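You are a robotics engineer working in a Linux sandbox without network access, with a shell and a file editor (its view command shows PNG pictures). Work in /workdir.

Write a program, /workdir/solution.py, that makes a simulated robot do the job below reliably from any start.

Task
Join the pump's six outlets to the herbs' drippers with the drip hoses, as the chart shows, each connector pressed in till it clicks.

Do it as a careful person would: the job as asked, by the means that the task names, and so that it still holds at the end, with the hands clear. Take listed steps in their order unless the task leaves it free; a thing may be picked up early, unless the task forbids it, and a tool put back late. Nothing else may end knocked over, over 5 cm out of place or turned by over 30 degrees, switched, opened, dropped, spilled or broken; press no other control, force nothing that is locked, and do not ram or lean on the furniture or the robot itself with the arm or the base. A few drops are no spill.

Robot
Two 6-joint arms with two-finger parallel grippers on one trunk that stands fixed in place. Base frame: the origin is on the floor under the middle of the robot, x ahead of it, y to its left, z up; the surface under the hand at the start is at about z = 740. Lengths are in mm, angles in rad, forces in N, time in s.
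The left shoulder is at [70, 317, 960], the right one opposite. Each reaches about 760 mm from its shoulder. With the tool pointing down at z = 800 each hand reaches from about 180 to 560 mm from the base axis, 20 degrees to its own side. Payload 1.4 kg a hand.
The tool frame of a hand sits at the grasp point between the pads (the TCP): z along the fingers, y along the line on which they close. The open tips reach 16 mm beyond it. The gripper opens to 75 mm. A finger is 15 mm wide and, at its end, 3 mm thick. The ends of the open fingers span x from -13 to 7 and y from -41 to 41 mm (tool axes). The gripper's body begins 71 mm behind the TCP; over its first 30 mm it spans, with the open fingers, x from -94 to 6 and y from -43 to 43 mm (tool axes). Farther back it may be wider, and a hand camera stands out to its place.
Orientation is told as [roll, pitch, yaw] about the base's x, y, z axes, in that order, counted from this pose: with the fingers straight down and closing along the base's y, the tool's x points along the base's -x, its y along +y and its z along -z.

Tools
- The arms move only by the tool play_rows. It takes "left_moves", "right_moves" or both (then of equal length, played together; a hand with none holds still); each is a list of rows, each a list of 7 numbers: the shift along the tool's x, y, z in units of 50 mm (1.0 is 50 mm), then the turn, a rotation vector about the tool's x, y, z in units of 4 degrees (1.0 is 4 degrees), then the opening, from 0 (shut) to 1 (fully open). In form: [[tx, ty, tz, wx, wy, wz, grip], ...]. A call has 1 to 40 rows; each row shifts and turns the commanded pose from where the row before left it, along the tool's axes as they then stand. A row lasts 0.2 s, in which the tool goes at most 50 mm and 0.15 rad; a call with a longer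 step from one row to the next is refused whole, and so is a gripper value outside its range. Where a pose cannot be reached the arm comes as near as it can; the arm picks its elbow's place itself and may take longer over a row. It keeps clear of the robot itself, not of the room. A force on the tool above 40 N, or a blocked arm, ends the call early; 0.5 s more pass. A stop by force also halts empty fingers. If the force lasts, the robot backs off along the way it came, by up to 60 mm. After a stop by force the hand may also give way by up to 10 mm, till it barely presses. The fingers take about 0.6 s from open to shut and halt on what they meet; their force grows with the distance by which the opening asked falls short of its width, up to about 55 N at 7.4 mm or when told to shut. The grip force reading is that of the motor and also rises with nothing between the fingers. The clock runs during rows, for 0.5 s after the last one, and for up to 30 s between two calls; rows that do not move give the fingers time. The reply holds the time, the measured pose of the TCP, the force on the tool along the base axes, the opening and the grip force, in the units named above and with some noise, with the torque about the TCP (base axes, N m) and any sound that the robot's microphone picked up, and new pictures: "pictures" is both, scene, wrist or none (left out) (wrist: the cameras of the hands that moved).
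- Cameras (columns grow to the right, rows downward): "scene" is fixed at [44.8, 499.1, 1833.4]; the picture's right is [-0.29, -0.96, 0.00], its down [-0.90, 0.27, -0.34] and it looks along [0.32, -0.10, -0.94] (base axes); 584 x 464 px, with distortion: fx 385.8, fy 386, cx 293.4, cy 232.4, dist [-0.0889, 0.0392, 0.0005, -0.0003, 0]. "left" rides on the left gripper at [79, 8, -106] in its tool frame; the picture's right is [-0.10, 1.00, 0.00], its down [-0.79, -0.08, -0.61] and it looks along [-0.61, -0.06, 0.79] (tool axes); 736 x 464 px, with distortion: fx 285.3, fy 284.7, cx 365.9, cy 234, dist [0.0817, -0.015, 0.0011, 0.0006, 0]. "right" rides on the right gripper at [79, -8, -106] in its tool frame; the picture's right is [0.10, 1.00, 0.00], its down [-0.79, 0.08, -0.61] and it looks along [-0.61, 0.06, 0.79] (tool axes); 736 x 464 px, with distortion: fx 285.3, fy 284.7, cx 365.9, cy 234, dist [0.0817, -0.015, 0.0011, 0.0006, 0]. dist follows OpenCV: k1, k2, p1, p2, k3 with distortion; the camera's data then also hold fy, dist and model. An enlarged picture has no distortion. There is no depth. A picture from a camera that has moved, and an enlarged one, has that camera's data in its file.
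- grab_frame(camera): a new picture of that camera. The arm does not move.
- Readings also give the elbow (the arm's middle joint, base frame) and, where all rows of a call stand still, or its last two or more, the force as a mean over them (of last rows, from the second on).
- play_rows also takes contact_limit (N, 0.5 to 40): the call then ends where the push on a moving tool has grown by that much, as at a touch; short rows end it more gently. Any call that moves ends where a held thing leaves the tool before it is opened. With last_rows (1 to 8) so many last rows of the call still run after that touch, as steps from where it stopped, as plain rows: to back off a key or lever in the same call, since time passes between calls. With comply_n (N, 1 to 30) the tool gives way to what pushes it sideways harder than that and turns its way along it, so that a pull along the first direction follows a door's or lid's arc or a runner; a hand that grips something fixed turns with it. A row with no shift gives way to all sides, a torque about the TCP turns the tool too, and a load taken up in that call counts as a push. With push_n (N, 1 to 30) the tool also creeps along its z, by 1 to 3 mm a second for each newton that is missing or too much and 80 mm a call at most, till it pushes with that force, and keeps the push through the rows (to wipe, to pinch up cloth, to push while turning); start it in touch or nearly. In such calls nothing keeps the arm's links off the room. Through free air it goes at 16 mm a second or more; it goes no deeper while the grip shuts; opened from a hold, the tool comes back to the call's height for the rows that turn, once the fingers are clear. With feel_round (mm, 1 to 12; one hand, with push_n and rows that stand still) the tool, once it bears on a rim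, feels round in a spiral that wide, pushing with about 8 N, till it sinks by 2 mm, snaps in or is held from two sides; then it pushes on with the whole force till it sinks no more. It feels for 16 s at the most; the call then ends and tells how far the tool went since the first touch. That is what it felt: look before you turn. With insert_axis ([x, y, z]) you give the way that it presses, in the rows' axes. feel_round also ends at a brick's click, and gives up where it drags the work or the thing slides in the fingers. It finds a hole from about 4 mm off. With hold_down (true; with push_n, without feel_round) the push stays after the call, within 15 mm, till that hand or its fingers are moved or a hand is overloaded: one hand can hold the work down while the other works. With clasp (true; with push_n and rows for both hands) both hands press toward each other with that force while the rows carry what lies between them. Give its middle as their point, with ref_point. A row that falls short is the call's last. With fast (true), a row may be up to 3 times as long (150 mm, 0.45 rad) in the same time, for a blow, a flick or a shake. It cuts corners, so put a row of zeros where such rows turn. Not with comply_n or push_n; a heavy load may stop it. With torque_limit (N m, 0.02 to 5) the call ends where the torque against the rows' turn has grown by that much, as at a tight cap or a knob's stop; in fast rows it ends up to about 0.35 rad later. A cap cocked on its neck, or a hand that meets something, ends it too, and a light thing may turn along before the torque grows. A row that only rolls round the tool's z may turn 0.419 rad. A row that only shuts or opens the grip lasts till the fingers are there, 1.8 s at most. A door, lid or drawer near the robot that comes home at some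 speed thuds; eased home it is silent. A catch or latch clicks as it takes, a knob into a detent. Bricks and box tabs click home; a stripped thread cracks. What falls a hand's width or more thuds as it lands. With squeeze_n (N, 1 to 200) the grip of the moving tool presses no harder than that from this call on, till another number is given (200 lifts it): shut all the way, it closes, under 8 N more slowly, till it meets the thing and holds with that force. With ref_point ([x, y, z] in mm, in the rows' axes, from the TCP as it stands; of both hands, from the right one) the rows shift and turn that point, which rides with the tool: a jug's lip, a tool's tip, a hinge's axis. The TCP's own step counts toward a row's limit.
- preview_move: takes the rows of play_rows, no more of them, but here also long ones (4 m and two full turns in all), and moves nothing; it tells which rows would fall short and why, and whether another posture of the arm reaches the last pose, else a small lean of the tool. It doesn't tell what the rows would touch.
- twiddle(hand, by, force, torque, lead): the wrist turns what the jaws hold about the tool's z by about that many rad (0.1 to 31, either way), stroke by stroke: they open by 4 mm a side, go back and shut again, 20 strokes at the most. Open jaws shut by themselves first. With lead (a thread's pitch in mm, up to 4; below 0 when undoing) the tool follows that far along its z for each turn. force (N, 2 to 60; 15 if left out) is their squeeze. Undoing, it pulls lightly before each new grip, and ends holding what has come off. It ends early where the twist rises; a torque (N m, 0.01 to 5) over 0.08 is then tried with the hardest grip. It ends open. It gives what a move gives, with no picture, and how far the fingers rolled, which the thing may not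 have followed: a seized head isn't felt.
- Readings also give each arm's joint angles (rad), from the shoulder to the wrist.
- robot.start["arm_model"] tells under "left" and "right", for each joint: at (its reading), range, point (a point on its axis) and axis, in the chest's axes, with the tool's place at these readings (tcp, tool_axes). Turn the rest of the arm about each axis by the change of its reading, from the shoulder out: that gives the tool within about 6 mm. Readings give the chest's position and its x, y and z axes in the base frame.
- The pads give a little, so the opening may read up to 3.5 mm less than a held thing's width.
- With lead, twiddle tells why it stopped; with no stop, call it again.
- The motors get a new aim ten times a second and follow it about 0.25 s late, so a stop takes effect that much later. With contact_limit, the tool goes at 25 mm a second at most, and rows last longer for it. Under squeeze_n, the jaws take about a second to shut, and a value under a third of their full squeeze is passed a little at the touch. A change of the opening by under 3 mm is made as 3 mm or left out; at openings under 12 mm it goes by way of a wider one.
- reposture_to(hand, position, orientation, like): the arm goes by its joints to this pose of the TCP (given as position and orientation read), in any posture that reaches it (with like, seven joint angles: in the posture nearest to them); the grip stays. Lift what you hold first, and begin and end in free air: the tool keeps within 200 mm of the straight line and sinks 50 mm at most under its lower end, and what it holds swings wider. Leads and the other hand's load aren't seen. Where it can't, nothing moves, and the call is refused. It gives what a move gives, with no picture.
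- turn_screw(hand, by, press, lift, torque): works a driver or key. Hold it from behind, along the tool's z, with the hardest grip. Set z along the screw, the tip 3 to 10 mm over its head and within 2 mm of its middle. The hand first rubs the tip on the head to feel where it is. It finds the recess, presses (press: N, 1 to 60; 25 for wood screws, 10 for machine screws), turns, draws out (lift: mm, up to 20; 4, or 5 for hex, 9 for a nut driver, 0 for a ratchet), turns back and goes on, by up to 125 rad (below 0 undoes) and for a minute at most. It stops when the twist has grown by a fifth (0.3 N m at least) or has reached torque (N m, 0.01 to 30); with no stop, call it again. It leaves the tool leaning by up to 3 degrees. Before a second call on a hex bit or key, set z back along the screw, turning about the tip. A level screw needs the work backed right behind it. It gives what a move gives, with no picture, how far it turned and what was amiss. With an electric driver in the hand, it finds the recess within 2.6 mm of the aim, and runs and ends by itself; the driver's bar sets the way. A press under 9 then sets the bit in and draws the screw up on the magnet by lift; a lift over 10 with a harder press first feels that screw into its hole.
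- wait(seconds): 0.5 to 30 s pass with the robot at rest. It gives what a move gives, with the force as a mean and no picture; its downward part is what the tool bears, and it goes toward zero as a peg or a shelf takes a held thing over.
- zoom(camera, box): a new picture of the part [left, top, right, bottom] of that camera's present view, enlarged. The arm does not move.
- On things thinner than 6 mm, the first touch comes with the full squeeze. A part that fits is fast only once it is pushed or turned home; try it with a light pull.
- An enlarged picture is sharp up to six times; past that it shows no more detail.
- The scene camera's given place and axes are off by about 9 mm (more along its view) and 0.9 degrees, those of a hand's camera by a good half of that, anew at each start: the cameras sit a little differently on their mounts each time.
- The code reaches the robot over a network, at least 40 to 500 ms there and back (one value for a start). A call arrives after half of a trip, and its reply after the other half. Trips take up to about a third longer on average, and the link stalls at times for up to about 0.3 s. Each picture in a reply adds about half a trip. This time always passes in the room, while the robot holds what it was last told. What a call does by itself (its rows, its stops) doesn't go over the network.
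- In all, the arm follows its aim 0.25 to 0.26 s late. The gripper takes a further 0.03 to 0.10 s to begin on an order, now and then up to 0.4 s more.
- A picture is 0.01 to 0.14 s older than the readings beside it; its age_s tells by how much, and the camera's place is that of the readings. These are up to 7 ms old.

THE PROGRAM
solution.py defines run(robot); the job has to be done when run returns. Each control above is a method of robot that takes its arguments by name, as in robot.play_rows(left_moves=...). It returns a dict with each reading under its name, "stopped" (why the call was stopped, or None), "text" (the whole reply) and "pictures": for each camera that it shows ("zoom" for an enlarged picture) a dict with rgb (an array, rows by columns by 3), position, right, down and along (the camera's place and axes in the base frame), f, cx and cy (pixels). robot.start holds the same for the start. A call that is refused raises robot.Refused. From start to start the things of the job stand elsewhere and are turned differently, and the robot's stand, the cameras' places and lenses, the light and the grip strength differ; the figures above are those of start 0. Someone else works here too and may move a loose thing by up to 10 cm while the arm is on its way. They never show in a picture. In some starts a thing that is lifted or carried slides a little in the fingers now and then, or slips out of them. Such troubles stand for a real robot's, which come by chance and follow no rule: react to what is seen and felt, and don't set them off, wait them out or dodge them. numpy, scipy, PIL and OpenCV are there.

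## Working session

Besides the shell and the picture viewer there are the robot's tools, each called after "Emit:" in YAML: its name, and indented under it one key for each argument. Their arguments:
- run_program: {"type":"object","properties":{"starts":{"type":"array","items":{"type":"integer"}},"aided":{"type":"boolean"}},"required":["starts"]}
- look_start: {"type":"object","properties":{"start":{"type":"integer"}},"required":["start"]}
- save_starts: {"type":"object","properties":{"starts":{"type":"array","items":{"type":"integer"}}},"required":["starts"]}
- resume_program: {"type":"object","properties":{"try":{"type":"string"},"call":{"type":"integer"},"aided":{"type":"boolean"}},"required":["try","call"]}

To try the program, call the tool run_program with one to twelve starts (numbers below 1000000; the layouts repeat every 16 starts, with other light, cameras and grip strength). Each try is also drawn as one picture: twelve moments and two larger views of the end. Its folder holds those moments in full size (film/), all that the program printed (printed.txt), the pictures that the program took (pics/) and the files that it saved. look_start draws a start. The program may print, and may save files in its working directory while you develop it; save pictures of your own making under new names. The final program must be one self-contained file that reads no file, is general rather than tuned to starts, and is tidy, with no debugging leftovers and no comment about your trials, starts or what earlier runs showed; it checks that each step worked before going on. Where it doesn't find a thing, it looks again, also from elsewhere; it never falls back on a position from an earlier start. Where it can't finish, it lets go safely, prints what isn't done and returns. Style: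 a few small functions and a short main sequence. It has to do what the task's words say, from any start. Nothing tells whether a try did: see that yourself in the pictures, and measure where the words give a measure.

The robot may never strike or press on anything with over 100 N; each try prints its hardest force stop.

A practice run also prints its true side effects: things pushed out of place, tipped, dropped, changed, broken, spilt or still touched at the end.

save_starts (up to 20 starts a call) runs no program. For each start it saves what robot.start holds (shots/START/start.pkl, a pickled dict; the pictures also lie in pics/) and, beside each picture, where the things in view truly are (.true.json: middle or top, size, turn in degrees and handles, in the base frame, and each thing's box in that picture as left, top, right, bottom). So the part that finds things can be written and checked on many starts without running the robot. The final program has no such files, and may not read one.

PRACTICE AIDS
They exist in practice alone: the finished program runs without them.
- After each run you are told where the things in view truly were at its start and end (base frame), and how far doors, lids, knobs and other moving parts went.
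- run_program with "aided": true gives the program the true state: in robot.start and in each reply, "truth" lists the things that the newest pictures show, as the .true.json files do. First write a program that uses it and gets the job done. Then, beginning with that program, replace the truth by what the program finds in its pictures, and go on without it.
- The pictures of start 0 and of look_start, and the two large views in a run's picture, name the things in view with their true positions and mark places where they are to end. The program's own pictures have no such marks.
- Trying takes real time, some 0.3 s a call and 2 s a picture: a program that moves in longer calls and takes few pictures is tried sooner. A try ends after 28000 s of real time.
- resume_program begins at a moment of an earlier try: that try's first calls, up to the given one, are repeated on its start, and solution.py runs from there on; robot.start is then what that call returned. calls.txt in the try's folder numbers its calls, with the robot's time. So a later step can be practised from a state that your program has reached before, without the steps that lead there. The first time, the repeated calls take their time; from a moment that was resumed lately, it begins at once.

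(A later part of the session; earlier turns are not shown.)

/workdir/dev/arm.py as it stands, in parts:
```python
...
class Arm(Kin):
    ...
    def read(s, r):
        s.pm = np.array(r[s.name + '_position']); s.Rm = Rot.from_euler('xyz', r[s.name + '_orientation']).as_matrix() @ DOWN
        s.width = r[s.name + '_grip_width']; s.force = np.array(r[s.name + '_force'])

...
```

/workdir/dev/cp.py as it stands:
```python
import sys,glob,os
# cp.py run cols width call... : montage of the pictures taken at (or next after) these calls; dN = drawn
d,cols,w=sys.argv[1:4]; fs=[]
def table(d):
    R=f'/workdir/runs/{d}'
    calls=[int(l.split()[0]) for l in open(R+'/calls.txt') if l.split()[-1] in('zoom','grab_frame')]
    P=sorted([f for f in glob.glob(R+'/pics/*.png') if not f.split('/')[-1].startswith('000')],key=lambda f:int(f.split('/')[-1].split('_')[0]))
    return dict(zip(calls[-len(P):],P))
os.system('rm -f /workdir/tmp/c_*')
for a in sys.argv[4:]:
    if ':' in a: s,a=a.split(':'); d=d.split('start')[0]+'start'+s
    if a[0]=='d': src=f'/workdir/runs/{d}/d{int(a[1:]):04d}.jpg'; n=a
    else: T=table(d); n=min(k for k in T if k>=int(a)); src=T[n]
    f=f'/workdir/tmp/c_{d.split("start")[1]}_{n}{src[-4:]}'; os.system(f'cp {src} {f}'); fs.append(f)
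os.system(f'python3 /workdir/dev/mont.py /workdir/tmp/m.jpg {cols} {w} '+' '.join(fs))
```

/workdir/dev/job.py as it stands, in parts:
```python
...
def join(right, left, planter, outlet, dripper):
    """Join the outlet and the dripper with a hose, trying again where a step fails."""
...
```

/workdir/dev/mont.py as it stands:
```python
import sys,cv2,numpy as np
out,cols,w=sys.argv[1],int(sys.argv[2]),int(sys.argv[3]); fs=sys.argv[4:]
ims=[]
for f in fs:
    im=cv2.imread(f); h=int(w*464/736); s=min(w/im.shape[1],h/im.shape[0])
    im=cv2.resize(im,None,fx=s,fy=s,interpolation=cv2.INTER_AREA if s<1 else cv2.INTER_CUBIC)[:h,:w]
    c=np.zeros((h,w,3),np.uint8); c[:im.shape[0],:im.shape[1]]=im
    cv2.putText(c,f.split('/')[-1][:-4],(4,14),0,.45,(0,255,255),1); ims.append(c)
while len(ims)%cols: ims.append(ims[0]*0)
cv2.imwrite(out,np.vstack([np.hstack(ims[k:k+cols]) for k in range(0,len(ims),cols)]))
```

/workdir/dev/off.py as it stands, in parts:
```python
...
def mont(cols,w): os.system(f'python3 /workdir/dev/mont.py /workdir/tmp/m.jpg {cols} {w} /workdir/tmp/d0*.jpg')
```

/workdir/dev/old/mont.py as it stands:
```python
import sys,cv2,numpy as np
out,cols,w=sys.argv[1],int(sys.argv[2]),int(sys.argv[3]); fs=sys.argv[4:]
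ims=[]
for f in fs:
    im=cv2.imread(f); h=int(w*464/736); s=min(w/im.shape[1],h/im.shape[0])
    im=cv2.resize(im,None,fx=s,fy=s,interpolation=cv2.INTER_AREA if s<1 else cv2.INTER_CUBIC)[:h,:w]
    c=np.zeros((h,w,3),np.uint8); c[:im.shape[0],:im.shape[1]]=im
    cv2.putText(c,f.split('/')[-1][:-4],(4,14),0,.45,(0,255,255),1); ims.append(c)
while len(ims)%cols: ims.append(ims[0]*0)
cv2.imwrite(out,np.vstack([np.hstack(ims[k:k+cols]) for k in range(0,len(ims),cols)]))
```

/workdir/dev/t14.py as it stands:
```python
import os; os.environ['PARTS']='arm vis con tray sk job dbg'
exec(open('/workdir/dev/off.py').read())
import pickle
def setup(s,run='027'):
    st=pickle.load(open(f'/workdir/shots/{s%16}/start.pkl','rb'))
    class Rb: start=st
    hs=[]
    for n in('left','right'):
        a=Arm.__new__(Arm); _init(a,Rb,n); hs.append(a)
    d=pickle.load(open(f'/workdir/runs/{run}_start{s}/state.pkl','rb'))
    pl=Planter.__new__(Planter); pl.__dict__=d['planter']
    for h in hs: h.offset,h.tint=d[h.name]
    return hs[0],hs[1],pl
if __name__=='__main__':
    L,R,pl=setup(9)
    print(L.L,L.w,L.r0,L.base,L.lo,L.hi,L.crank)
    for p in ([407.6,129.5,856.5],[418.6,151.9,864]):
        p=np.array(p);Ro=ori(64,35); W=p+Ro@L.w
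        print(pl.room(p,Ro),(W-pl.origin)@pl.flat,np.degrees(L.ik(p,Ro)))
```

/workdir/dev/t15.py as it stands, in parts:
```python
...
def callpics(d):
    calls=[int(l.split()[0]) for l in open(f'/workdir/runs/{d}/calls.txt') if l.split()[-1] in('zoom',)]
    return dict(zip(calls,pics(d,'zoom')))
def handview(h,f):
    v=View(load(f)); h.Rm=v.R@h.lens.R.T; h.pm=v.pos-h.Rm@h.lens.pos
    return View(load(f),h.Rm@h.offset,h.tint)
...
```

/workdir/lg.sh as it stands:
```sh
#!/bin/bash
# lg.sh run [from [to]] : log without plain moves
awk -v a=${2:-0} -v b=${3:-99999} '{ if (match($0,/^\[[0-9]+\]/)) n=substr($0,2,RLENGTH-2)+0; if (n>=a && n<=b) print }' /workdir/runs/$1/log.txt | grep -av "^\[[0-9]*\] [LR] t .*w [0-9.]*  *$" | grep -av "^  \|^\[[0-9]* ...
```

```bash
cd /workdir; for s in 16 20 22 24 27 31; do echo == $s; grep -a "TROUBLE\|JOINED\|NOCLICK\|leant\|pop" runs/039_start$s/log.txt | sed 's/TROUBLE //; s/advance>//' | cut -c1-100 | awk '{k=$0; sub(/^\[[0-9]+\] /,"",k); if(k==p){printf " %s",$1}else{printf "\n%s",$0}; p=k}'; echo; done; W=150 ./lg.sh 039_start23
```

```text
== 16

[202] JOINED 1 6
[245] the second end does not lie free take_second_end [260] [276] [345] [360] [376]
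[492] the right hand fell short take_second_end>pick_pin>reach_down>line>route>play
[509] stopped in row 7 (right hand): the arm was blocked (arm near the robot's body); the commanded 
[525] the second end does not lie free take_second_end
[555] a connector does not lie flat fetch>pick_pin [585] [647] [676] [706]
== 20

[120] the second end does not lie free take_second_end [135] [150] [223] [239] [254]
[285] a connector does not lie flat fetch>pick_pin [315] [345] [376] [409] [442] [575]
== 22

[118] the second end does not lie free take_second_end [133] [148] [220] [235] [250] [378] [393] [408]
[422] a connector is not where it was fetch>lift_any>pick_waist>reach_down>track
[437] a connector is not where it was fetch>pick_pin>reach_down>track [470]
[490] the right hand missed the waist of a connector fetch>lift_any>pick_waist>clasp
[518] the right hand missed the pin of a connector fetch>pick_pin>clasp
== 24

[134] stopped in row 6 (right hand): the force on the tool passed its limit at 44 N (the readings ar
[150] the second end does not lie free take_second_end
[281] JOINED 1 6
[425] JOINED 0 7
[466] the second end does not lie free take_second_end [482] [497]
[528] a connector does not lie flat fetch>pick_pin
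[599] the second end does not lie free take_second_end [614] [630] [700] [716] [731]
[776] stopped in row 5 (right hand): the force on the tool passed its limit at 44 N (the readings ar
[847] the second end does not lie free take_second_end [862] [878]
[944] stopped in row 3 (right hand): the force on the tool passed its limit at 40 N (the readings ar
== 27

[126] the second end does not lie free take_second_end [142] [158]
[189] a connector does not lie flat fetch>pick_pin
[255] the second end does not lie free take_second_end [271] [287] [360] [376] [392] [466] [482] [498] [589]
== 31

[118] the second end does not lie free take_second_end [133] [148] [218] [233] [249] [344] [360] [376]
[558] JOINED 1 6
[611] the second end does not lie free take_second_end [626] [642]
[665] the right hand fell short fetch>lay_down>route>play
[760] the second end does not lie free take_second_end [775] [790] [868] [883] [899] [977] [993] [1008] [1125] [1140]
[2] fingertips [ 10.4 -28.85 16. ] [27.9 34.35 16. ] 1.001582278481015 [3.61 1.8 ]
[4] fingertips [ 10.9 -28.35 16. ] [11.1 38.75 16. ] 0.943368107302536 [3.4 4.15]
[6] fingertips [ 8. -32.2 16. ] [13. 25.95 16. ] 1.088564058469478 [ 4.25 13.06]
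[8] fingertips [ 8.2 -31.9 16. ] [ 8.2 29.6 16. ] 1.0292682926829293 [4.01 3.6 ]
[10] pump [243.47 350. 792.6 ] [-0.38 -1.78 -3.6 ] [ 0 1 2 3 4 5 6 7 8 9 10 11]
[12] pump [245.34 350.47 794.19] [-0.46 -1.83 -3.61] [ 0 1 2 3 4 5 6 7 8 9 10 11]
[14] chart 0.38763073 [0.03 0.37 0.06 0.13 0.07 0.36] [0 1 3 5 4 2]
[16] pump [363.41 317.24 847.52] [0.81 2.7 2. ] [0 6 7]
[18] pump [244.91 346.35 793.56] [-0.72 -1.9 -3.73] [ 0 1 2 3 4 5 6 7 8 9 10 11]
[20] pump [245.45 350.18 794.5 ] [-0.49 -1.8 -3.61] [ 0 1 2 3 4 5 6 7 8 9 10 11]
[22] chart 0.43805692 [0.02 0.56 0.06 0.01 0.06 0.36] [0 5 3 1 4 2]
[24] pump [243.76 353.3 792.52] [ 0.02 -1.78 -3.57] [ 0 1 2 3 4 5 6 7 8 9 10 11]
[26] pump [245.52 350.99 793.93] [-0.41 -1.87 -3.59] [ 0 1 2 3 4 5 6 7 8 9 10 11]
[28] chart 0.40512076 [0.02 0.37 0.07 0.12 0.06 0.37] [0 1 3 5 4 2]
[30] pump [449.49 326.81 805.89] [13.55 -1.91 30.3 ] [2 6 8]
```

```bash
cd /workdir && for s in 25 26 29 30 18; do echo == $s; grep -a "TROUBLE\|JOINED\|NOCLICK\|leant\|pop" runs/039_start$s/log.txt | sed 's/TROUBLE //; s/advance>//' | cut -c1-100 | awk '{k=$0; sub(/^\[[0-9]+\] /,"",k); if(k==p){printf " %s",$1}else{printf "\n%s",$0}; p=k}'; echo; done
```

```text
== 25

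[218] JOINED 1 6
[225] a connector does not lie flat fetch>pick_pin
[370] JOINED 0 7
[377] a connector does not lie flat fetch>pick_pin
[532] JOINED 4 8
[688] JOINED 2 9
[865] JOINED 5 10
[883] the left hand missed the waist of a connector fetch>lift_any>pick_waist>clasp [908]
[1091] JOINED 3 11
== 26

[228] JOINED 1 6
[274] the second end does not lie free take_second_end
[300] the right hand missed the pin of a connector take_second_end>pick_pin>clasp
[316] the second end does not lie free take_second_end [387]
[506] JOINED 0 7
[556] the second end does not lie free take_second_end
[673] JOINED 4 8
[863] JOINED 2 9
[1029] JOINED 5 10
[1047] the left hand missed the waist of a connector fetch>lift_any>pick_waist>clasp [1072] [1097] [1122] [1147]
[1152] the left hand fell short recover>withdraw>grip>play
[1176] the left hand missed the waist of a connector fetch>lift_any>pick_waist>clasp
[1422] NOCLICK 3
[1426] JOINED 3 11
== 29

[215] JOINED 1 6
[354] JOINED 0 7
[501] JOINED 4 8
[576] the second end does not lie free take_second_end
[685] JOINED 2 9
[861] JOINED 5 10
[1102] NOCLICK 3
[1106] JOINED 3 11
== 30

[235] JOINED 1 6
[283] the second end does not lie free take_second_end
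[401] JOINED 0 7
[605] NOCLICK 4
[609] JOINED 4 8
[794] JOINED 2 9
[1000] JOINED 5 10
[1008] no loose hose is to be seen fetch [1023] [1038] [1053] [1068] [1083] [1098] [1113] [1128] [1143]
== 18

[199] JOINED 1 6
[206] a connector does not lie flat fetch>pick_pin
[277] the second end does not lie free take_second_end
[393] JOINED 0 7
[568] JOINED 4 8
[586] the left hand missed the waist of a connector fetch>lift_any>pick_waist>clasp
[816] JOINED 2 9
[834] the left hand missed the waist of a connector fetch>lift_any>pick_waist>clasp [859] [884] [908]
[1023] a socket is not to be seen plug_first_end>plug_in>find_hole>hover
[1124] JOINED 5 10
[1132] no loose hose is to be seen fetch [1147] [1162] [1177] [1192] [1207] [1222] [1237] [1252] [1267]
```

```bash
cd /workdir && for a in "16 232 276" "20 108 150" "22 105 148" "27 112 158" "31 105 148"; do set -- $a; echo == $1; W=170 ./lg.sh 039_start$1 $2 $3 | grep -v truth | sed 's/array//g; s/np.True_/T/g; s/np.False_/F/g'; done; python3 dev/cp.py 039_start16 4 450 16:236 16:243 16:245 16:246 20:111 20:118 20:120 20:121 22:109 22:116 22:118 22:119 27:117 27:124 27:126 27:127 31:109 31:116 31:118 31:119
```

```text
== 16
[237] landing (([ 255. , -157.93, 740. ]), 65) 0.024170346457917033 False
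[241] seen (([ 185.18, -124.02, 754.27]), ([-0.59, -0.81, -0.05])) 0.522166 [F, F]
[243] seen (([ 183.41, -122.94, 755.02]), ([-0.56, -0.83, -0.02])) 0.576506 [F, F]
[245] seen (([ 192.36, -101.6 , 753. ]), ([-0.55, -0.84, 0.01])) 0.20201823 [F, F]
[245] TROUBLE the second end does not lie free advance>take_second_end
[253] landing (([ 255. , -157.93, 740. ]), 65) 0.023232463618808867 True
[256] seen (([ 223.44, -150.72, 749.37]), ([-0.26, -0.96, -0.08])) 0.0 [F, F]
[258] seen (([ 221.41, -149.22, 748.85]), ([-0.24, -0.97, -0.08])) 0.0 [F, F]
[260] seen (([ 228.07, -108.15, 747.94]), ([-0.31, -0.95, -0.03])) 0.0 [F, F]
[260] TROUBLE the second end does not lie free advance>take_second_end
[268] landing (([ 255. , -157.93, 740. ]), 65) 0.018876962627556833 False
[276] TROUBLE the second end does not lie free advance>take_second_end
== 20
[112] landing (([ 260.46, -143.22, 740. ]), 65) 0.1314699244674144 False
[116] seen (([ 255.26, -153.82, 744.44]), ([-0.58, -0.81, -0.04])) 0.0019562626 [F, F, F, F]
[118] seen (([ 257.8 , -153.93, 742.73]), ([-0.59, -0.8 , -0.06])) 0.0004902422 [F, F, F, F]
[120] seen (([ 272.65, -138.96, 741.11]), ([-0.57, -0.82, 0. ])) 8.628263e-05 [F, F, F, F]
[120] TROUBLE the second end does not lie free advance>take_second_end
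[128] landing (([ 290.46, -143.22, 740. ]), 55) 0.12478934814216797 True
[131] seen (([ 468.2 , -166.64, 729.73]), ([-0.75, -0.66, 0.01])) 0.0018221323 [F, F, F, F]
[131] seen (([ 335.62, -186.97, 735.65]), ([-0.29, -0.96, -0.01])) 0.18295683 [F, F, F, F]
[131] seen (([ 480.18, -194.29, 737.82]), ([-0.92, -0.36, -0.12])) 0.00079693773 [F, F, F, F]
[133] seen (([ 336.25, -186.57, 734.97]), ([-0.29, -0.96, -0.01])) 0.18054092 [F, F, F, F]
[133] seen (([ 466.9 , -167.83, 731.35]), ([-0.75, -0.66, 0.02])) 2.3531626e-05 [F, F, F, F]
[133] seen (([ 480.12, -194.34, 737.89]), ([-0.92, -0.36, -0.13])) 0.00108873 [F, F, F, F]
[135] seen (([ 348.08, -161.66, 735.45]), ([-0.35, -0.94, -0. ])) 0.0 [F, F, F, F]
[135] seen (([ 467.72, -167.19, 730.35]), ([-0.75, -0.66, 0.01])) 0.0 [F, F, F, F]
[135] seen (([ 480.08, -194.44, 737.97]), ([-0.92, -0.36, -0.13])) 0.0 [F, F, F, F]
[135] TROUBLE the second end does not lie free advance>take_second_end
[143] landing (([ 275.46, -143.22, 740. ]), 55) 0.1374924480748732 False
[146] seen (([ 254.58, -183.11, 744.92]), ([-0.7 , -0.72, -0.06])) 0.7040161 [F, F, F, F, T]
[148] seen (([ 257.75, -184.1 , 743.51]), ([-0.73, -0.69, -0.02])) 0.71370953 [F, F, F, F, T]
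[150] seen (([ 327.82, -140.37, 736.84]), ([-0.53, -0.85, 0. ])) 0.0 [F, F, F, F, T]
[150] TROUBLE the second end does not lie free advance>take_second_end
== 22
[110] landing (([ 300. , -104.17, 740. ]), 45) 0.0024473017645937935 False
[114] seen (([ 296.69, -126.68, 737.67]), ([-0.96, -0.29, 0.03])) 0.0 [T, T, F]
[114] seen (([204.28, -23.47, 747.72]), ([-0.98, -0.19, 0.03])) 0.026818994 [T, T, F]
[114] seen (([214.36, -62.07, 745.88]), ([-0.98, -0.2 , 0.04])) 0.0 [T, T, F]
[114] seen (([ 445.81, -163.64, 730.36]), ([-0.94, -0.34, -0.04])) 0.0 [T, T, F]
[114] seen (([ 431.47, -129.07, 722.18]), ([-0.89, -0.45, 0.04])) 0.0 [T, T, F]
[114] seen (([415.32, 55.06, 767.51]), ([-0.59, -0.8 , -0.05])) 0.8111493 [T, T, F]
[116] seen (([ 297.81, -125.7 , 735.62]), ([-0.96, -0.28, 0.06])) 0.0 [T, T, T]
[116] seen (([204.22, -21.59, 745.24]), ([-0.98, -0.21, 0.02])) 0.010787682 [T, T, T]
[118] seen (([ 315.97, -120.07, 742.66]), ([-0.94, -0.35, 0.05])) 0.0 [T, T, T]
[118] seen (([204.4 , -22.59, 745.82]), ([-0.98, -0.22, 0.01])) 0.0026598582 [T, T, T]
[118] TROUBLE the second end does not lie free advance>take_second_end
[126] landing (([ 300. , -104.17, 740. ]), 45) -0.014665272226695104 True
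[129] seen (([214.52, -61.86, 745.88]), ([-0.98, -0.2 , 0.03])) 0.0 [T, T, T, T]
[129] seen (([ 447.68, -161.89, 728.47]), ([-0.94, -0.33, -0.05])) 0.0 [T, T, T, T]
[129] seen (([ 348.46, -157.44, 748.83]), ([-0.42, -0.9 , 0.06])) 0.0 [T, T, T, T]
[129] seen (([ 425.97, -133.49, 728.21]), ([-0.9 , -0.43, 0. ])) 0.0 [T, T, T, T]
[129] seen (([412.56, 49.13, 768.96]), ([-0.57, -0.82, -0.03])) 0.71561635 [T, T, T, T]
[129] seen (([418.92, 59.99, 766.52]), ([-0.6 , -0.8 , -0.05])) 0.82846856 [T, T, T, T]
[129] seen (([391.76, 11.94, 777.34]), ([-0.51, -0.86, -0.02])) 0.13123117 [T, T, T, T]
[133] seen (([ 446.7 , -162.77, 729.58]), ([-0.94, -0.33, -0.05])) 0.0 [T, T, T, T]
[133] TROUBLE the second end does not lie free advance>take_second_end
[141] landing (([ 300. , -104.17, 740. ]), 45) -0.02594402748929317 False
[144] seen (([ 284.54, -151. , 737.99]), ([-0.95, -0.3 , 0.07])) 0.20745482 [F, T, T, T, T]
[144] seen (([214.29, -61.8 , 746.01]), ([-0.98, -0.19, 0.03])) 0.00055926834 [F, T, T, T, T]
[144] seen (([ 448.14, -161.21, 727.45]), ([-0.94, -0.33, -0.05])) 0.0 [F, T, T, T, T]
[144] seen (([ 430.45, -129.44, 723.28]), ([-0.89, -0.45, 0.03])) 0.0 [F, T, T, T, T]
[144] seen (([419.7 , 59.72, 766.52]), ([-0.59, -0.81, -0.05])) 0.8370372 [F, T, T, T, T]
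[144] seen (([404.39, 34.37, 774.78]), ([ 0.44, 0.9 , -0.01])) 0.3649716 [F, T, T, T, T]
[146] seen (([ 284.6 , -150.8 , 737.84]), ([-0.95, -0.29, 0.06])) 0.20971386 [T, T, T, T, T]
[146] seen (([ 447.42, -161.77, 728.44]), ([-0.94, -0.33, -0.05])) 0.0 [T, T, T, T, T]
[148] seen (([ 363.1 , -114.45, 732.68]), ([-0.83, -0.55, -0.01])) 0.0 [T, T, T, T, T]
[148] seen (([ 448.13, -161.23, 727.5 ]), ([-0.94, -0.33, -0.05])) 0.0 [T, T, T, T, T]
[148] TROUBLE the second end does not lie free advance>take_second_end
== 27
[117] landing (([ 349.46, -159.41, 740. ]), 55) 0.27001819417107104 False
[122] seen (([ 447.37, -117.98, 743.15]), ([-0.89, -0.45, 0. ])) 0.0 [F, F, F, F]
[122] seen (([ 489.49, -192.19, 741.24]), ([-0.8 , -0.6 , -0.08])) 0.0 [F, F, F, F]
[122] seen (([485.68, -50.55, 750.51]), ([-0.73, -0.67, -0.09])) 0.006774755 [F, F, F, F]
[122] seen (([ 316.05, -155.8 , 748.98]), ([-0.78, -0.62, -0.09])) 0.00058358436 [F, F, F, F]
[124] seen (([ 447.43, -117.9 , 743.06]), ([-0.89, -0.45, 0. ])) 0.0 [T, T, F, F]
[124] seen (([ 487.75, -193.51, 743.15]), ([-0.8 , -0.6 , -0.08])) 0.0 [T, T, F, F]
[124] seen (([ 318.21, -158.84, 749.62]), ([-0.8 , -0.59, -0.07])) 0.0 [T, T, F, F]
[124] seen (([487.44, -48.15, 748.68]), ([-0.74, -0.67, -0.09])) 0.0 [T, T, F, F]
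[126] seen (([ 349.94, -137.24, 744.25]), ([-0.7 , -0.71, -0.01])) 0.0 [F, F, F, F]
[126] seen (([ 447.05, -118.29, 743.54]), ([-0.89, -0.45, 0.01])) 0.0 [F, F, F, F]
[126] seen (([ 488.94, -192.51, 741.78]), ([-0.8 , -0.6 , -0.08])) 0.0 [F, F, F, F]
[126] seen (([488.51, -46.66, 747.68]), ([-0.74, -0.67, -0.1 ])) 0.0 [F, F, F, F]
[126] TROUBLE the second end does not lie free advance>take_second_end
[134] landing (([ 349.46, -159.41, 740. ]), 55) 0.2664253321177703 True
[138] seen (([ 447.25, -186.21, 746.04]), ([ 0.27, -0.96, 0. ])) 0.0031673568 [F, F, F, F, T]
[140] seen (([ 445.62, -185. , 746.73]), ([ 0.16, -0.99, 0. ])) 0.003939194 [F, F, F, F, T]
[142] seen (([ 441.27, -176.7 , 747.42]), ([-0.04, -1. , -0.02])) 0.001398563 [F, F, F, F, T]
[142] TROUBLE the second end does not lie free advance>take_second_end
[150] landing (([ 349.46, -159.41, 740. ]), 55) 0.2546131923513756 False
[154] seen (([ 487.89, -191.45, 742.26]), ([-0.79, -0.61, -0.08])) 0.0 [F, T, F, F]
[154] seen (([486.5 , -46.33, 748.45]), ([-0.73, -0.68, -0.09])) 0.0 [F, T, F, F]
[154] seen (([ 445.65, -114.36, 743.3 ]), ([-0.87, -0.49, -0. ])) 0.0 [F, T, F, F]
[154] seen (([ 313.89, -177.29, 748.79]), ([-0.74, -0.66, -0.1 ])) 0.0 [F, T, F, F]
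[156] seen (([ 319.19, -178.21, 748.01]), ([-0.77, -0.63, -0.06])) 0.0 [F, F, F, F]
[156] seen (([ 445.54, -114.63, 743.56]), ([-0.87, -0.49, -0. ])) 0.0 [F, F, F, F]
[156] seen (([ 486.89, -192.31, 743.37]), ([-0.79, -0.6 , -0.07])) 0.0 [F, F, F, F]
[156] seen (([486.5 , -46.39, 748.41]), ([-0.73, -0.68, -0.09])) 0.0 [F, F, F, F]
[158] seen (([486.1 , -46.94, 748.6 ]), ([-0.73, -0.68, -0.1 ])) 0.0 [T, T, F, T]
[158] seen (([ 487.13, -192.09, 742.92]), ([-0.79, -0.6 , -0.08])) 0.0 [T, T, F, T]
[158] seen (([ 446.36, -113.94, 742.61]), ([-0.87, -0.49, -0. ])) 0.4152924 [T, T, F, T]
[158] seen (([ 422.87, -133.32, 744.96]), ([-0.3 , -0.95, -0.01])) 0.0 [T, T, F, T]
[158] TROUBLE the second end does not lie free advance>take_second_end
== 31
[111] landing (([ 285. , -163.46, 740. ]), 55) -0.0015645607041913255 True
[114] seen (([ 281.08, -156.24, 732.79]), ([-0.37, -0.93, -0.04])) 0.0 [F, F, F, F]
[114] seen (([365.14, -6.54, 774.86]), ([-0.49, -0.87, -0.03])) 0.8300813 [F, F, F, F]
[116] seen (([ 279.5 , -156.23, 734.09]), ([-0.37, -0.93, -0.05])) 0.0 [F, F, F, F]
[116] seen (([368.32, -15.03, 791.07]), ([-0.46, -0.89, -0.03])) 0.11065512 [F, F, F, F]
[116] seen (([391.08, 35.74, 778.04]), ([-0.5 , -0.86, -0.04])) 0.74919206 [F, F, F, F]
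[118] seen (([ 292.57, -114.99, 729.91]), ([-0.41, -0.91, 0.01])) 0.0 [F, F, F, T]
[118] TROUBLE the second end does not lie free advance>take_second_end
[126] landing (([ 285. , -163.46, 740. ]), 55) 0.009399574084543439 False
[129] seen (([218.06, -35.52, 744.11]), ([-1. , 0.08, -0.01])) 0.0071936185 [F, F, F, F, T, F]
[129] seen (([364.63, -3.19, 775.49]), ([-0.48, -0.88, -0.04])) 0.81908023 [F, F, F, F, T, F]
[131] seen (([218.09, -33.73, 743.52]), ([-1. , 0.09, -0.01])) 0.0022370734 [F, F, F, F, T, F]
[131] seen (([367.72, -13.07, 791.7 ]), ([-0.45, -0.89, -0.04])) 0.05994682 [F, F, F, F, T, F]
[131] seen (([389.57, 36. , 778.9 ]), ([-0.49, -0.87, -0.03])) 0.71531516 [F, F, F, F, T, F]
[131] seen (([395.62, 51.38, 773.49]), ([-0.54, -0.84, -0.05])) 0.78084445 [F, F, F, F, T, F]
[133] seen (([220.61, -32.71, 741.72]), ([-0.99, -0.1 , 0.04])) 0.004287462 [F, F, F, F, T, F]
[133] TROUBLE the second end does not lie free advance>take_second_end
[141] landing (([ 270. , -163.46, 740. ]), 65) -0.006807590919195529 True
[144] seen (([ 260.67, -162.41, 736.5 ]), ([-0.22, -0.97, -0.08])) 0.0 [F, F, F, F, T]
[144] seen (([427.65, -97.21, 728.7 ]), ([-0.58, -0.8 , -0.14])) 0.0 [F, F, F, F, T]
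[144] seen (([314.07, -36.56, 792.19]), ([-0.34, -0.94, -0.05])) 0.27288923 [F, F, F, F, T]
[144] seen (([328.89, 9.91, 781.21]), ([-0.37, -0.93, -0.05])) 0.70918596 [F, F, F, F, T]
[146] seen (([ 258.47, -162.47, 737.56]), ([-0.2 , -0.98, -0.08])) 0.0 [F, F, F, F, T]
[146] seen (([428.3 , -96.28, 727.89]), ([-0.57, -0.81, -0.14])) 0.0 [F, F, F, F, T]
[148] seen (([ 262.52, -130.03, 734.31]), ([-0.21, -0.98, -0.04])) 0.0 [F, F, T, T, T]
[148] seen (([428.71, -95.75, 727.38]), ([-0.57, -0.81, -0.13])) 0.0 [F, F, T, T, T]
[148] TROUBLE the second end does not lie free advance>take_second_end
```

View /workdir/tmp/m.jpg

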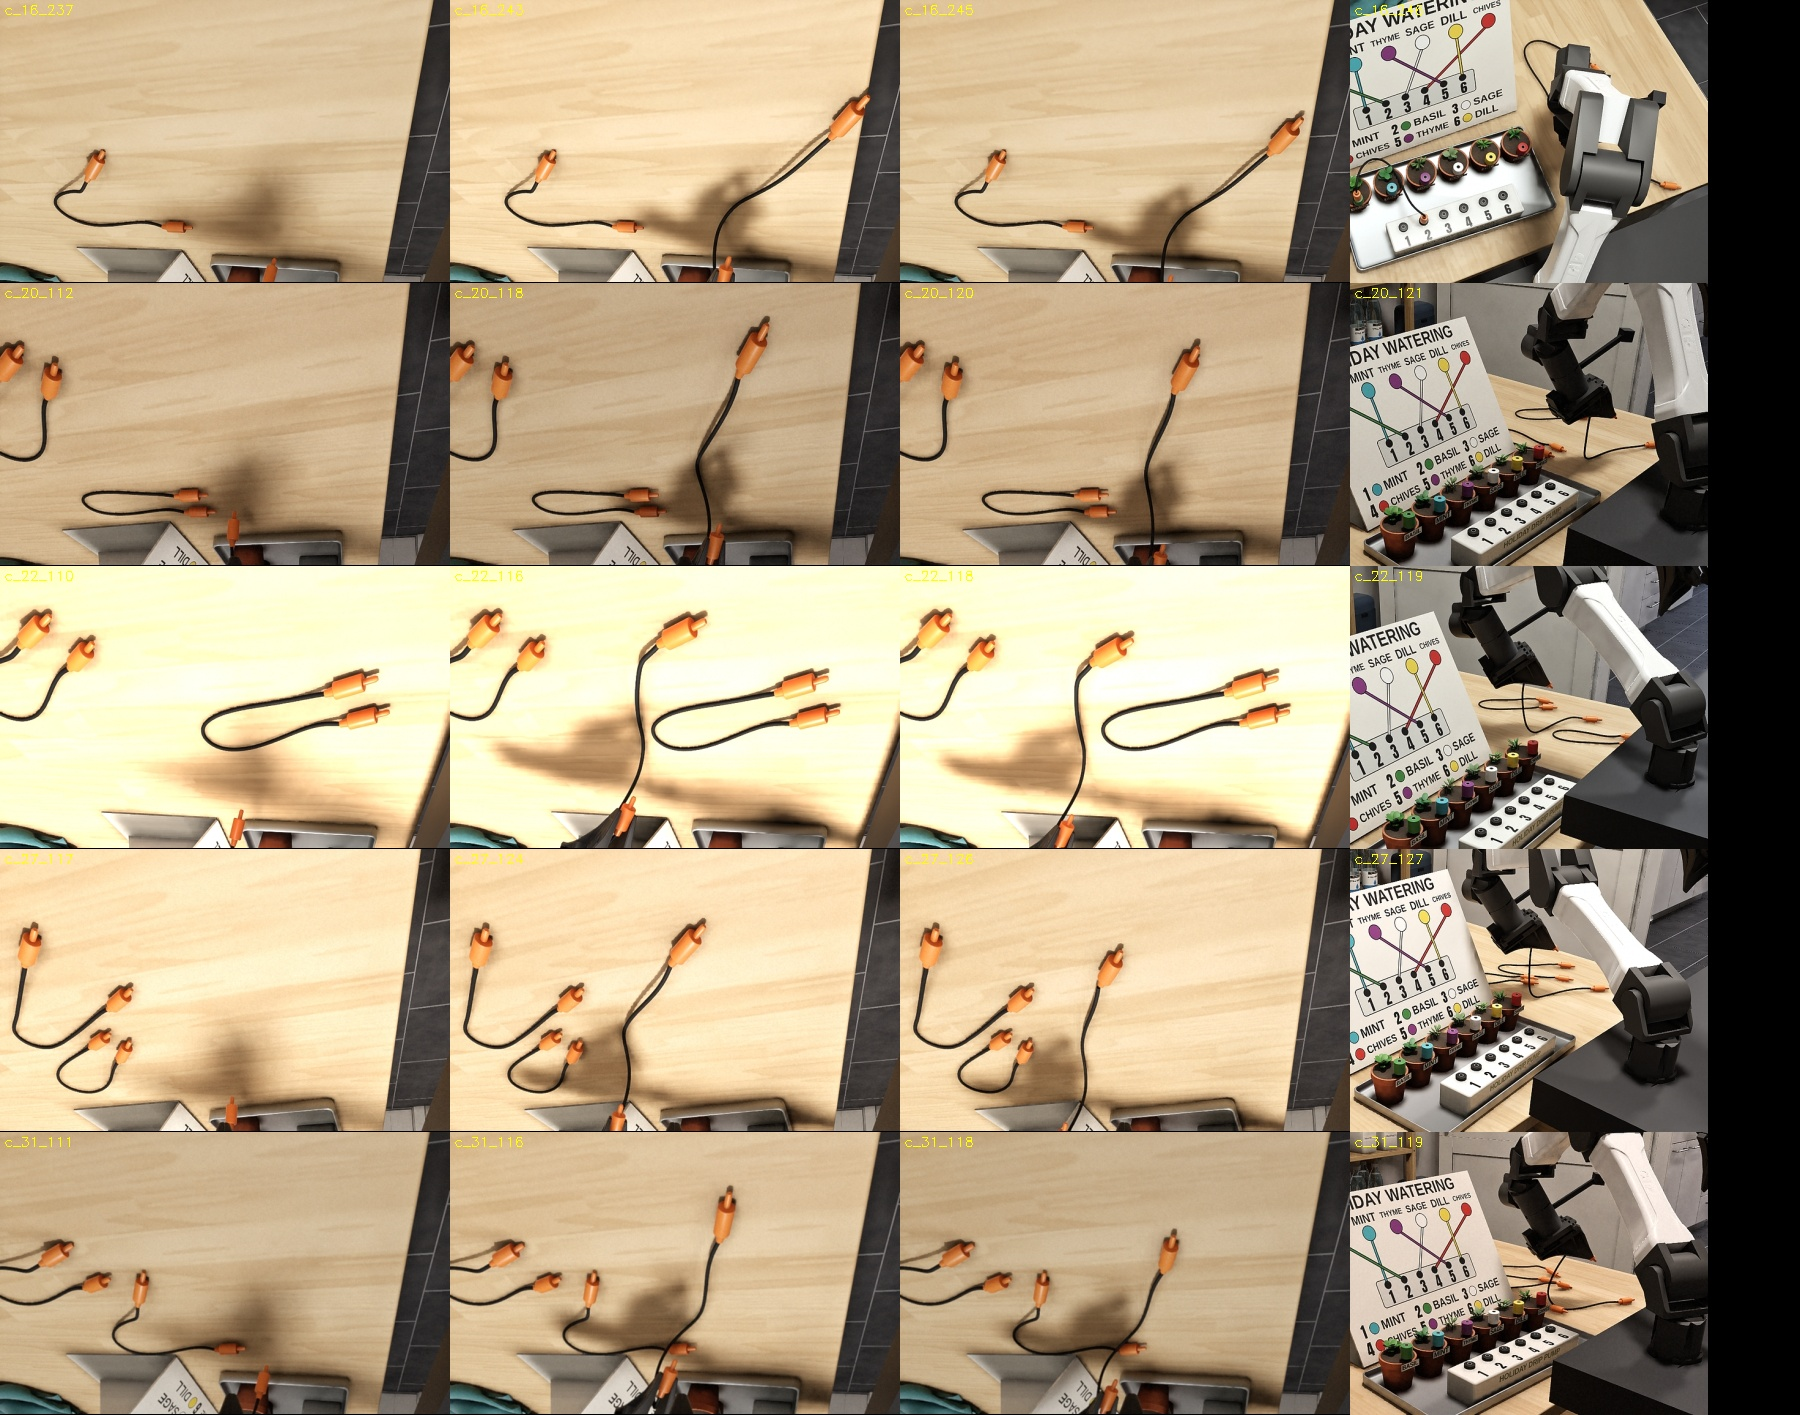

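```bash
cd /workdir; cat > dev/t26.py <<'E'
exec(open('/workdir/dev/t15.py').read())
os.chdir('/workdir/tmp'); fs=[]
for s,n in [(16,237),(22,110),(27,117),(22,421),(22,436),(22,470),(22,489),(22,516)]:
    L,R,pl=setup(s,'039'); cp=callpics(f'039_start{s}'); n=max(k for k in cp if k<=n); v=handview(R,cp[n]); print(s,n,R.tint,pl.bench)
    red=v.rgb[...,0]; cov=np.float32((red < 0.36 * np.percentile(red[::8, ::8], 75)) | (v.orange > 0.8))
    cv2.imwrite(f'k_{s}_{n}.jpg',np.uint8(v.rgb[:,:,::-1])); cv2.imwrite(f'o_{s}_{n}.jpg',np.uint8(np.dstack([cov*255,np.clip(v.orange*230,0,255),255*(v.orange>.72)])))
    fs+=[f'/workdir/tmp/k_{s}_{n}.jpg',f'/workdir/tmp/o_{s}_{n}.jpg']
os.system('python3 /workdir/dev/mont.py /workdir/tmp/m.jpg 4 450 '+' '.join(fs))
E
python3 dev/t26.py; W=170 ./lg.sh 039_start22 410 520 | grep -v "truth\|lying" | sed 's/array//g'
```

```text
16 237 0.92535764 [330.   -67.93 740.  ]
22 110 0.75 [330.   -14.17 740.  ]
27 117 0.9980963 [349.46 -69.41 740.  ]
22 421 0.75 [330.   -14.17 740.  ]
22 436 0.75 [330.   -14.17 740.  ]
22 470 0.75 [330.   -14.17 740.  ]
22 484 0.75 [330.   -14.17 740.  ]
22 511 0.75 [330.   -14.17 740.  ]
[419] best (([ 354.94, -112.06, 732.89]), ([-0.54, -0.84, -0. ]), -32) -0.15217662
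[421] fit [ 351.47 -112.08 760.22] [-0.42 -0.9 0.11] moved [-3.47 -0.03 27.33] 0.17
[421] fit [ 349.13 -100.27 756.03] [-0.41 -0.88 0.22] moved [-5.81 11.78 23.14] 0.27
[421] fit [ 318.09 -119.84 733.77] [-0.46 -0.88 -0.15] moved [-36.85 -7.78 0.87] 0.18
[421] fit [ 315.34 -125.79 734.18] [-0.5 -0.87 -0.01] moved [-39.6 -13.74 1.29] 0.17
[422] fit [ 345. -113.67 772.46] [-0.38 -0.9 0.23] moved [-9.95 -1.61 39.56] 0.3
[422] fit [ 350.6 -113.79 763.41] [-0.42 -0.9 0.14] moved [-4.34 -1.73 30.52] 0.19
[422] fit [ 315.05 -127.64 741.43] [-0.53 -0.83 0.15] moved [-39.89 -15.59 8.53] 0.28
[422] fit [ 318.76 -116.93 732.74] [-0.64 -0.76 -0.14] moved [-36.18 -4.87 -0.15] 0.27
[422] TROUBLE a connector is not where it was advance>fetch>lift_any>pick_waist>reach_down>track
[432] best (([425.38, -22.18, 740.88]), ([-0.97, -0.23, 0.02]), -32) 0.32463604
[434] fit [425.26 -0.71 739.81] [-1. -0.09 -0.02] moved [-0.12 21.47 -1.07] 0.45
[436] fit [421.48 -4.56 740.98] [-0.98 -0.2 -0.06] moved [-3.78 -3.85 1.16] 0.34
[437] fit [420.88 -5.13 741.07] [-0.97 -0.23 -0.08] moved [-4.38 -4.42 1.26] 0.35
[437] fit [421.17 -18.68 731.59] [-1. 0.04 0.01] moved [ -4.09 -17.97 -8.22] 0.15
[437] fit [425.61 -23.15 749.23] [-0.97 -0.18 -0.15] moved [ 0.35 -22.44 9.41] 0.15
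[437] fit [410.8 18.73 739.81] [-0.97 0.18 0.19] moved [-14.46 19.44 -0.01] 0.17
[437] TROUBLE a connector is not where it was advance>fetch>pick_pin>reach_down>track
[449] fit [ 353. -107.9 742.74] [-0.09 -0.97 -0.25] moved [-7.36 16.47 17.36] 0.79
[451] fit [ 353.36 -107.49 742.23] [-0.09 -0.96 -0.25] moved [ 0.36 0.41 -0.51] 0.83
[455] clasp waist (([12.84, -2.82, 19.95]), ([ 1. , -0.01, 0.09]))
[464] best (([ 468.62, -147.82, 775.69]), ([-0.89, -0.46, -0. ]), -32) 0.3031268
[466] fit [ 468.47 -155.66 778.27] [-0.88 -0.46 0.09] moved [-0.14 -7.84 2.58] 0.34
[466] fit [ 473.14 -145.39 755.95] [-0.9 -0.41 -0.14] moved [ 4.52 2.43 -19.74] 0.22
[466] fit [ 459.67 -157.15 757.27] [-0.95 -0.22 0.2 ] moved [ -8.95 -9.33 -18.42] 0.11
[466] fit [ 459.58 -166.66 758.03] [-0.89 -0.45 0.03] moved [ -9.04 -18.83 -17.66] 0.11
[467] fit [ 467.97 -155.95 780.34] [-0.86 -0.49 0.12] moved [-0.65 -8.13 4.65] 0.41
[469] fit [ 466.1 -163.06 774.71] [-0.85 -0.44 0.29] moved [-1.87 -7.11 -5.63] 0.37
[469] fit [ 465.44 -144.98 788.91] [-0.86 -0.49 0.12] moved [-2.53 10.97 8.57] 0.0
[469] fit [ 476.57 -161.62 790.04] [-0.86 -0.49 0.12] moved [ 8.6 -5.67 9.7 ] 0.0
[470] fit [ 479.91 -155.24 763.36] [-0.92 -0.39 0.02] moved [ 11.95 0.71 -16.98] 0.39
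[470] fit [ 483.13 -179.58 785.88] [-0.86 -0.49 0.12] moved [ 15.17 -23.63 5.54] 0.0
[470] fit [ 479.08 -181.93 776.51] [-0.86 -0.49 0.12] moved [ 11.11 -25.98 -3.83] 0.0
[470] fit [ 461.74 -133.11 799.78] [-0.86 -0.49 0.12] moved [-6.23 22.84 19.45] 0.0
[470] TROUBLE a connector is not where it was advance>fetch>pick_pin>reach_down>track
[480] best (([422.25, -22.61, 742.61]), ([-0.97, -0.25, 0.05]), -32) 0.34561768
[482] fit [ 493.58 -147.04 766.93] [-0.84 -0.55 0.04] moved [28.27 4.94 -9.59] 0.53
[484] fit [ 498.37 -146.6 765.18] [-0.83 -0.55 0.06] moved [ 4.78 0.44 -1.76] 0.58
[489] clasp waist (([12.89, -0.75, 9.67]), ([ 0.97, 0. , -0.23]))
[490] TROUBLE the right hand missed the waist of a connector advance>fetch>lift_any>pick_waist>clasp
[500] best (([ 492.09, -165.66, 738.02]), ([-0.88, -0.48, 0.02]), -32) 0.33616596
[502] fit [ 490.64 -152.68 737. ] [-0.72 -0.66 0.19] moved [-1.45 12.98 -1.02] 0.35
[502] fit [ 501.92 -141.43 738.09] [-0.78 -0.62 -0.01] moved [ 9.83 24.23 0.07] 0.53
[504] fit [ 507.69 -139.21 735.98] [-0.76 -0.61 -0.25] moved [ 5.77 2.23 -2.11] 0.71
[511] fit [ 509.41 -138.7 736.09] [-0.76 -0.6 -0.25] moved [1.72 0.5 0.12] 0.69
[517] clasp pin (([-2.97, -2.66, 21.88]), ([ 0.95, 0. , -0.3 ]))
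[518] TROUBLE the right hand missed the pin of a connector advance>fetch>pick_pin>clasp
```

View /workdir/tmp/m.jpg

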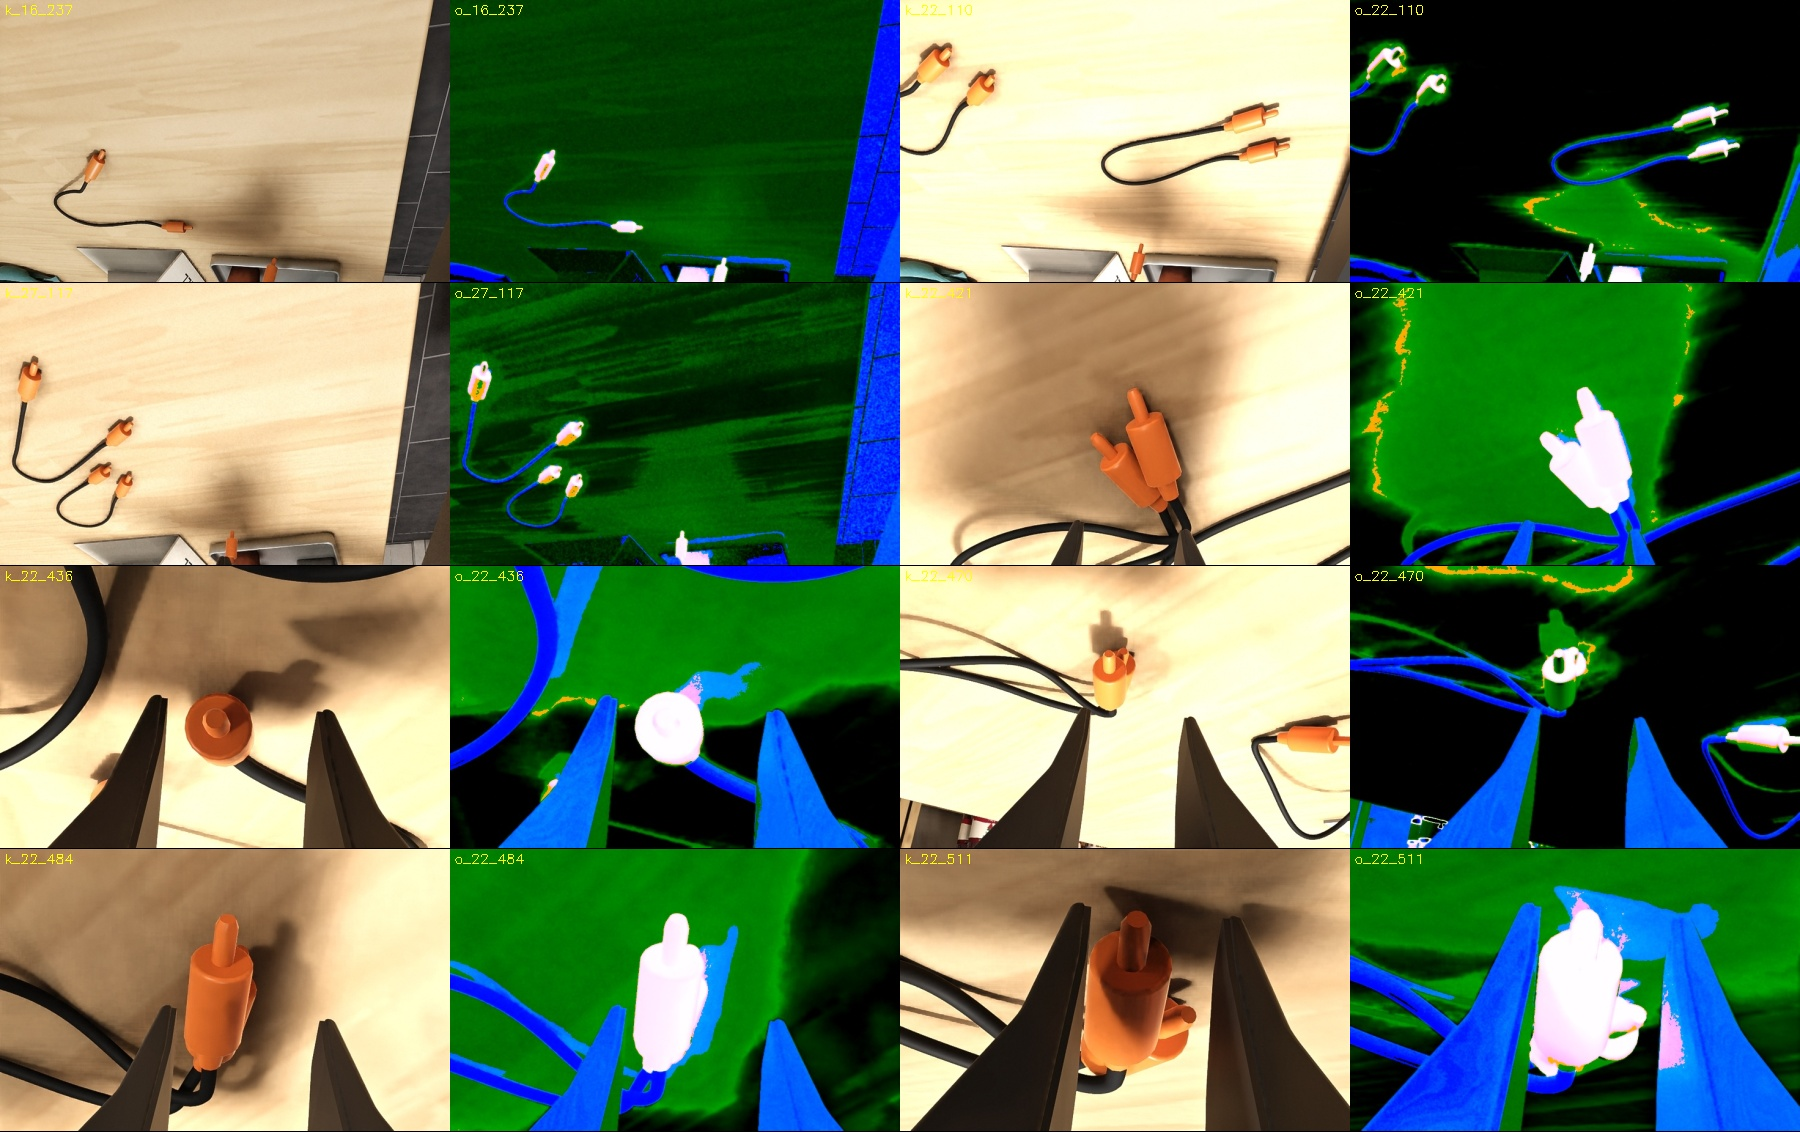

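Emit:
save_starts:
  starts: [100,101,102,103,104,105,106,107,108,109,110,111,112,113,114,115,116,117,118,119]

```text
shots/100: start.pkl, pics/000_scene.true.json, pics/000_right.true.json, pics/000_left.true.json
shots/101: start.pkl, pics/000_scene.true.json, pics/000_right.true.json, pics/000_left.true.json
shots/102: start.pkl, pics/000_scene.true.json, pics/000_right.true.json, pics/000_left.true.json
shots/103: start.pkl, pics/000_scene.true.json, pics/000_right.true.json, pics/000_left.true.json
shots/104: start.pkl, pics/000_scene.true.json, pics/000_right.true.json, pics/000_left.true.json
shots/105: start.pkl, pics/000_scene.true.json, pics/000_right.true.json, pics/000_left.true.json
shots/106: start.pkl, pics/000_scene.true.json, pics/000_right.true.json, pics/000_left.true.json
shots/107: start.pkl, pics/000_scene.true.json, pics/000_right.true.json, pics/000_left.true.json
shots/108: start.pkl, pics/000_scene.true.json, pics/000_right.true.json, pics/000_left.true.json
shots/109: start.pkl, pics/000_scene.true.json, pics/000_right.true.json, pics/000_left.true.json
shots/110: start.pkl, pics/000_scene.true.json, pics/000_right.true.json, pics/000_left.true.json
shots/111: start.pkl, pics/000_scene.true.json, pics/000_right.true.json, pics/000_left.true.json
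shots/112: start.pkl, pics/000_scene.true.json, pics/000_right.true.json, pics/000_left.true.json
shots/113: start.pkl, pics/000_scene.true.json, pics/000_right.true.json, pics/000_left.true.json
shots/114: start.pkl, pics/000_scene.true.json, pics/000_right.true.json, pics/000_left.true.json
shots/115: start.pkl, pics/000_scene.true.json, pics/000_right.true.json, pics/000_left.true.json
shots/116: start.pkl, pics/000_scene.true.json, pics/000_right.true.json, pics/000_left.true.json
shots/117: start.pkl, pics/000_scene.true.json, pics/000_right.true.json, pics/000_left.true.json
shots/118: start.pkl, pics/000_scene.true.json, pics/000_right.true.json, pics/000_left.true.json
shots/119: start.pkl, pics/000_scene.true.json, pics/000_right.true.json, pics/000_left.true.json
```

Emit:
save_starts:
  starts: [120,121,122,123,124,125,126,127,128,129,130,131,132,133,134,135,136,137,22,23]

```text
shots/120: start.pkl, pics/000_scene.true.json, pics/000_right.true.json, pics/000_left.true.json
shots/121: start.pkl, pics/000_scene.true.json, pics/000_right.true.json, pics/000_left.true.json
shots/122: start.pkl, pics/000_scene.true.json, pics/000_right.true.json, pics/000_left.true.json
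shots/123: start.pkl, pics/000_scene.true.json, pics/000_right.true.json, pics/000_left.true.json
shots/124: start.pkl, pics/000_scene.true.json, pics/000_right.true.json, pics/000_left.true.json
shots/125: start.pkl, pics/000_scene.true.json, pics/000_right.true.json, pics/000_left.true.json
shots/126: start.pkl, pics/000_scene.true.json, pics/000_right.true.json, pics/000_left.true.json
shots/127: start.pkl, pics/000_scene.true.json, pics/000_right.true.json, pics/000_left.true.json
shots/128: start.pkl, pics/000_scene.true.json, pics/000_right.true.json, pics/000_left.true.json
shots/129: start.pkl, pics/000_scene.true.json, pics/000_right.true.json, pics/000_left.true.json
shots/130: start.pkl, pics/000_scene.true.json, pics/000_right.true.json, pics/000_left.true.json
shots/131: start.pkl, pics/000_scene.true.json, pics/000_right.true.json, pics/000_left.true.json
shots/132: start.pkl, pics/000_scene.true.json, pics/000_right.true.json, pics/000_left.true.json
shots/133: start.pkl, pics/000_scene.true.json, pics/000_right.true.json, pics/000_left.true.json
shots/134: start.pkl, pics/000_scene.true.json, pics/000_right.true.json, pics/000_left.true.json
shots/135: start.pkl, pics/000_scene.true.json, pics/000_right.true.json, pics/000_left.true.json
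shots/136: start.pkl, pics/000_scene.true.json, pics/000_right.true.json, pics/000_left.true.json
shots/137: start.pkl, pics/000_scene.true.json, pics/000_right.true.json, pics/000_left.true.json
shots/22: start.pkl, pics/000_scene.true.json, pics/000_right.true.json, pics/000_left.true.json
shots/23: start.pkl, pics/000_scene.true.json, pics/000_right.true.json, pics/000_left.true.json
```

```bash
cd /workdir && ls shots/100 shots/100/pics && python3 - <<'E'
import cv2,numpy as np,glob
ims=[]
for s in [22,23]+list(range(100,138)):
    for c in ('right','left'):
        im=cv2.imread(f'shots/{s}/pics/000_{c}.png'); im=cv2.resize(im[:,90:-90],(180,150),interpolation=cv2.INTER_AREA); cv2.putText(im,f'{s}{c[0]}',(2,12),0,.45,(0,255,0),1); ims.append(im)
cv2.imwrite('tmp/m.jpg',np.vstack([np.hstack(ims[k:k+10]) for k in range(0,80,10)]))
E
```

```text
shots/100:
pics
start.pkl

shots/100/pics:
000_left.json
000_left.png
000_left.true.json
000_right.json
000_right.png
000_right.true.json
000_scene.json
000_scene.png
000_scene.true.json
```

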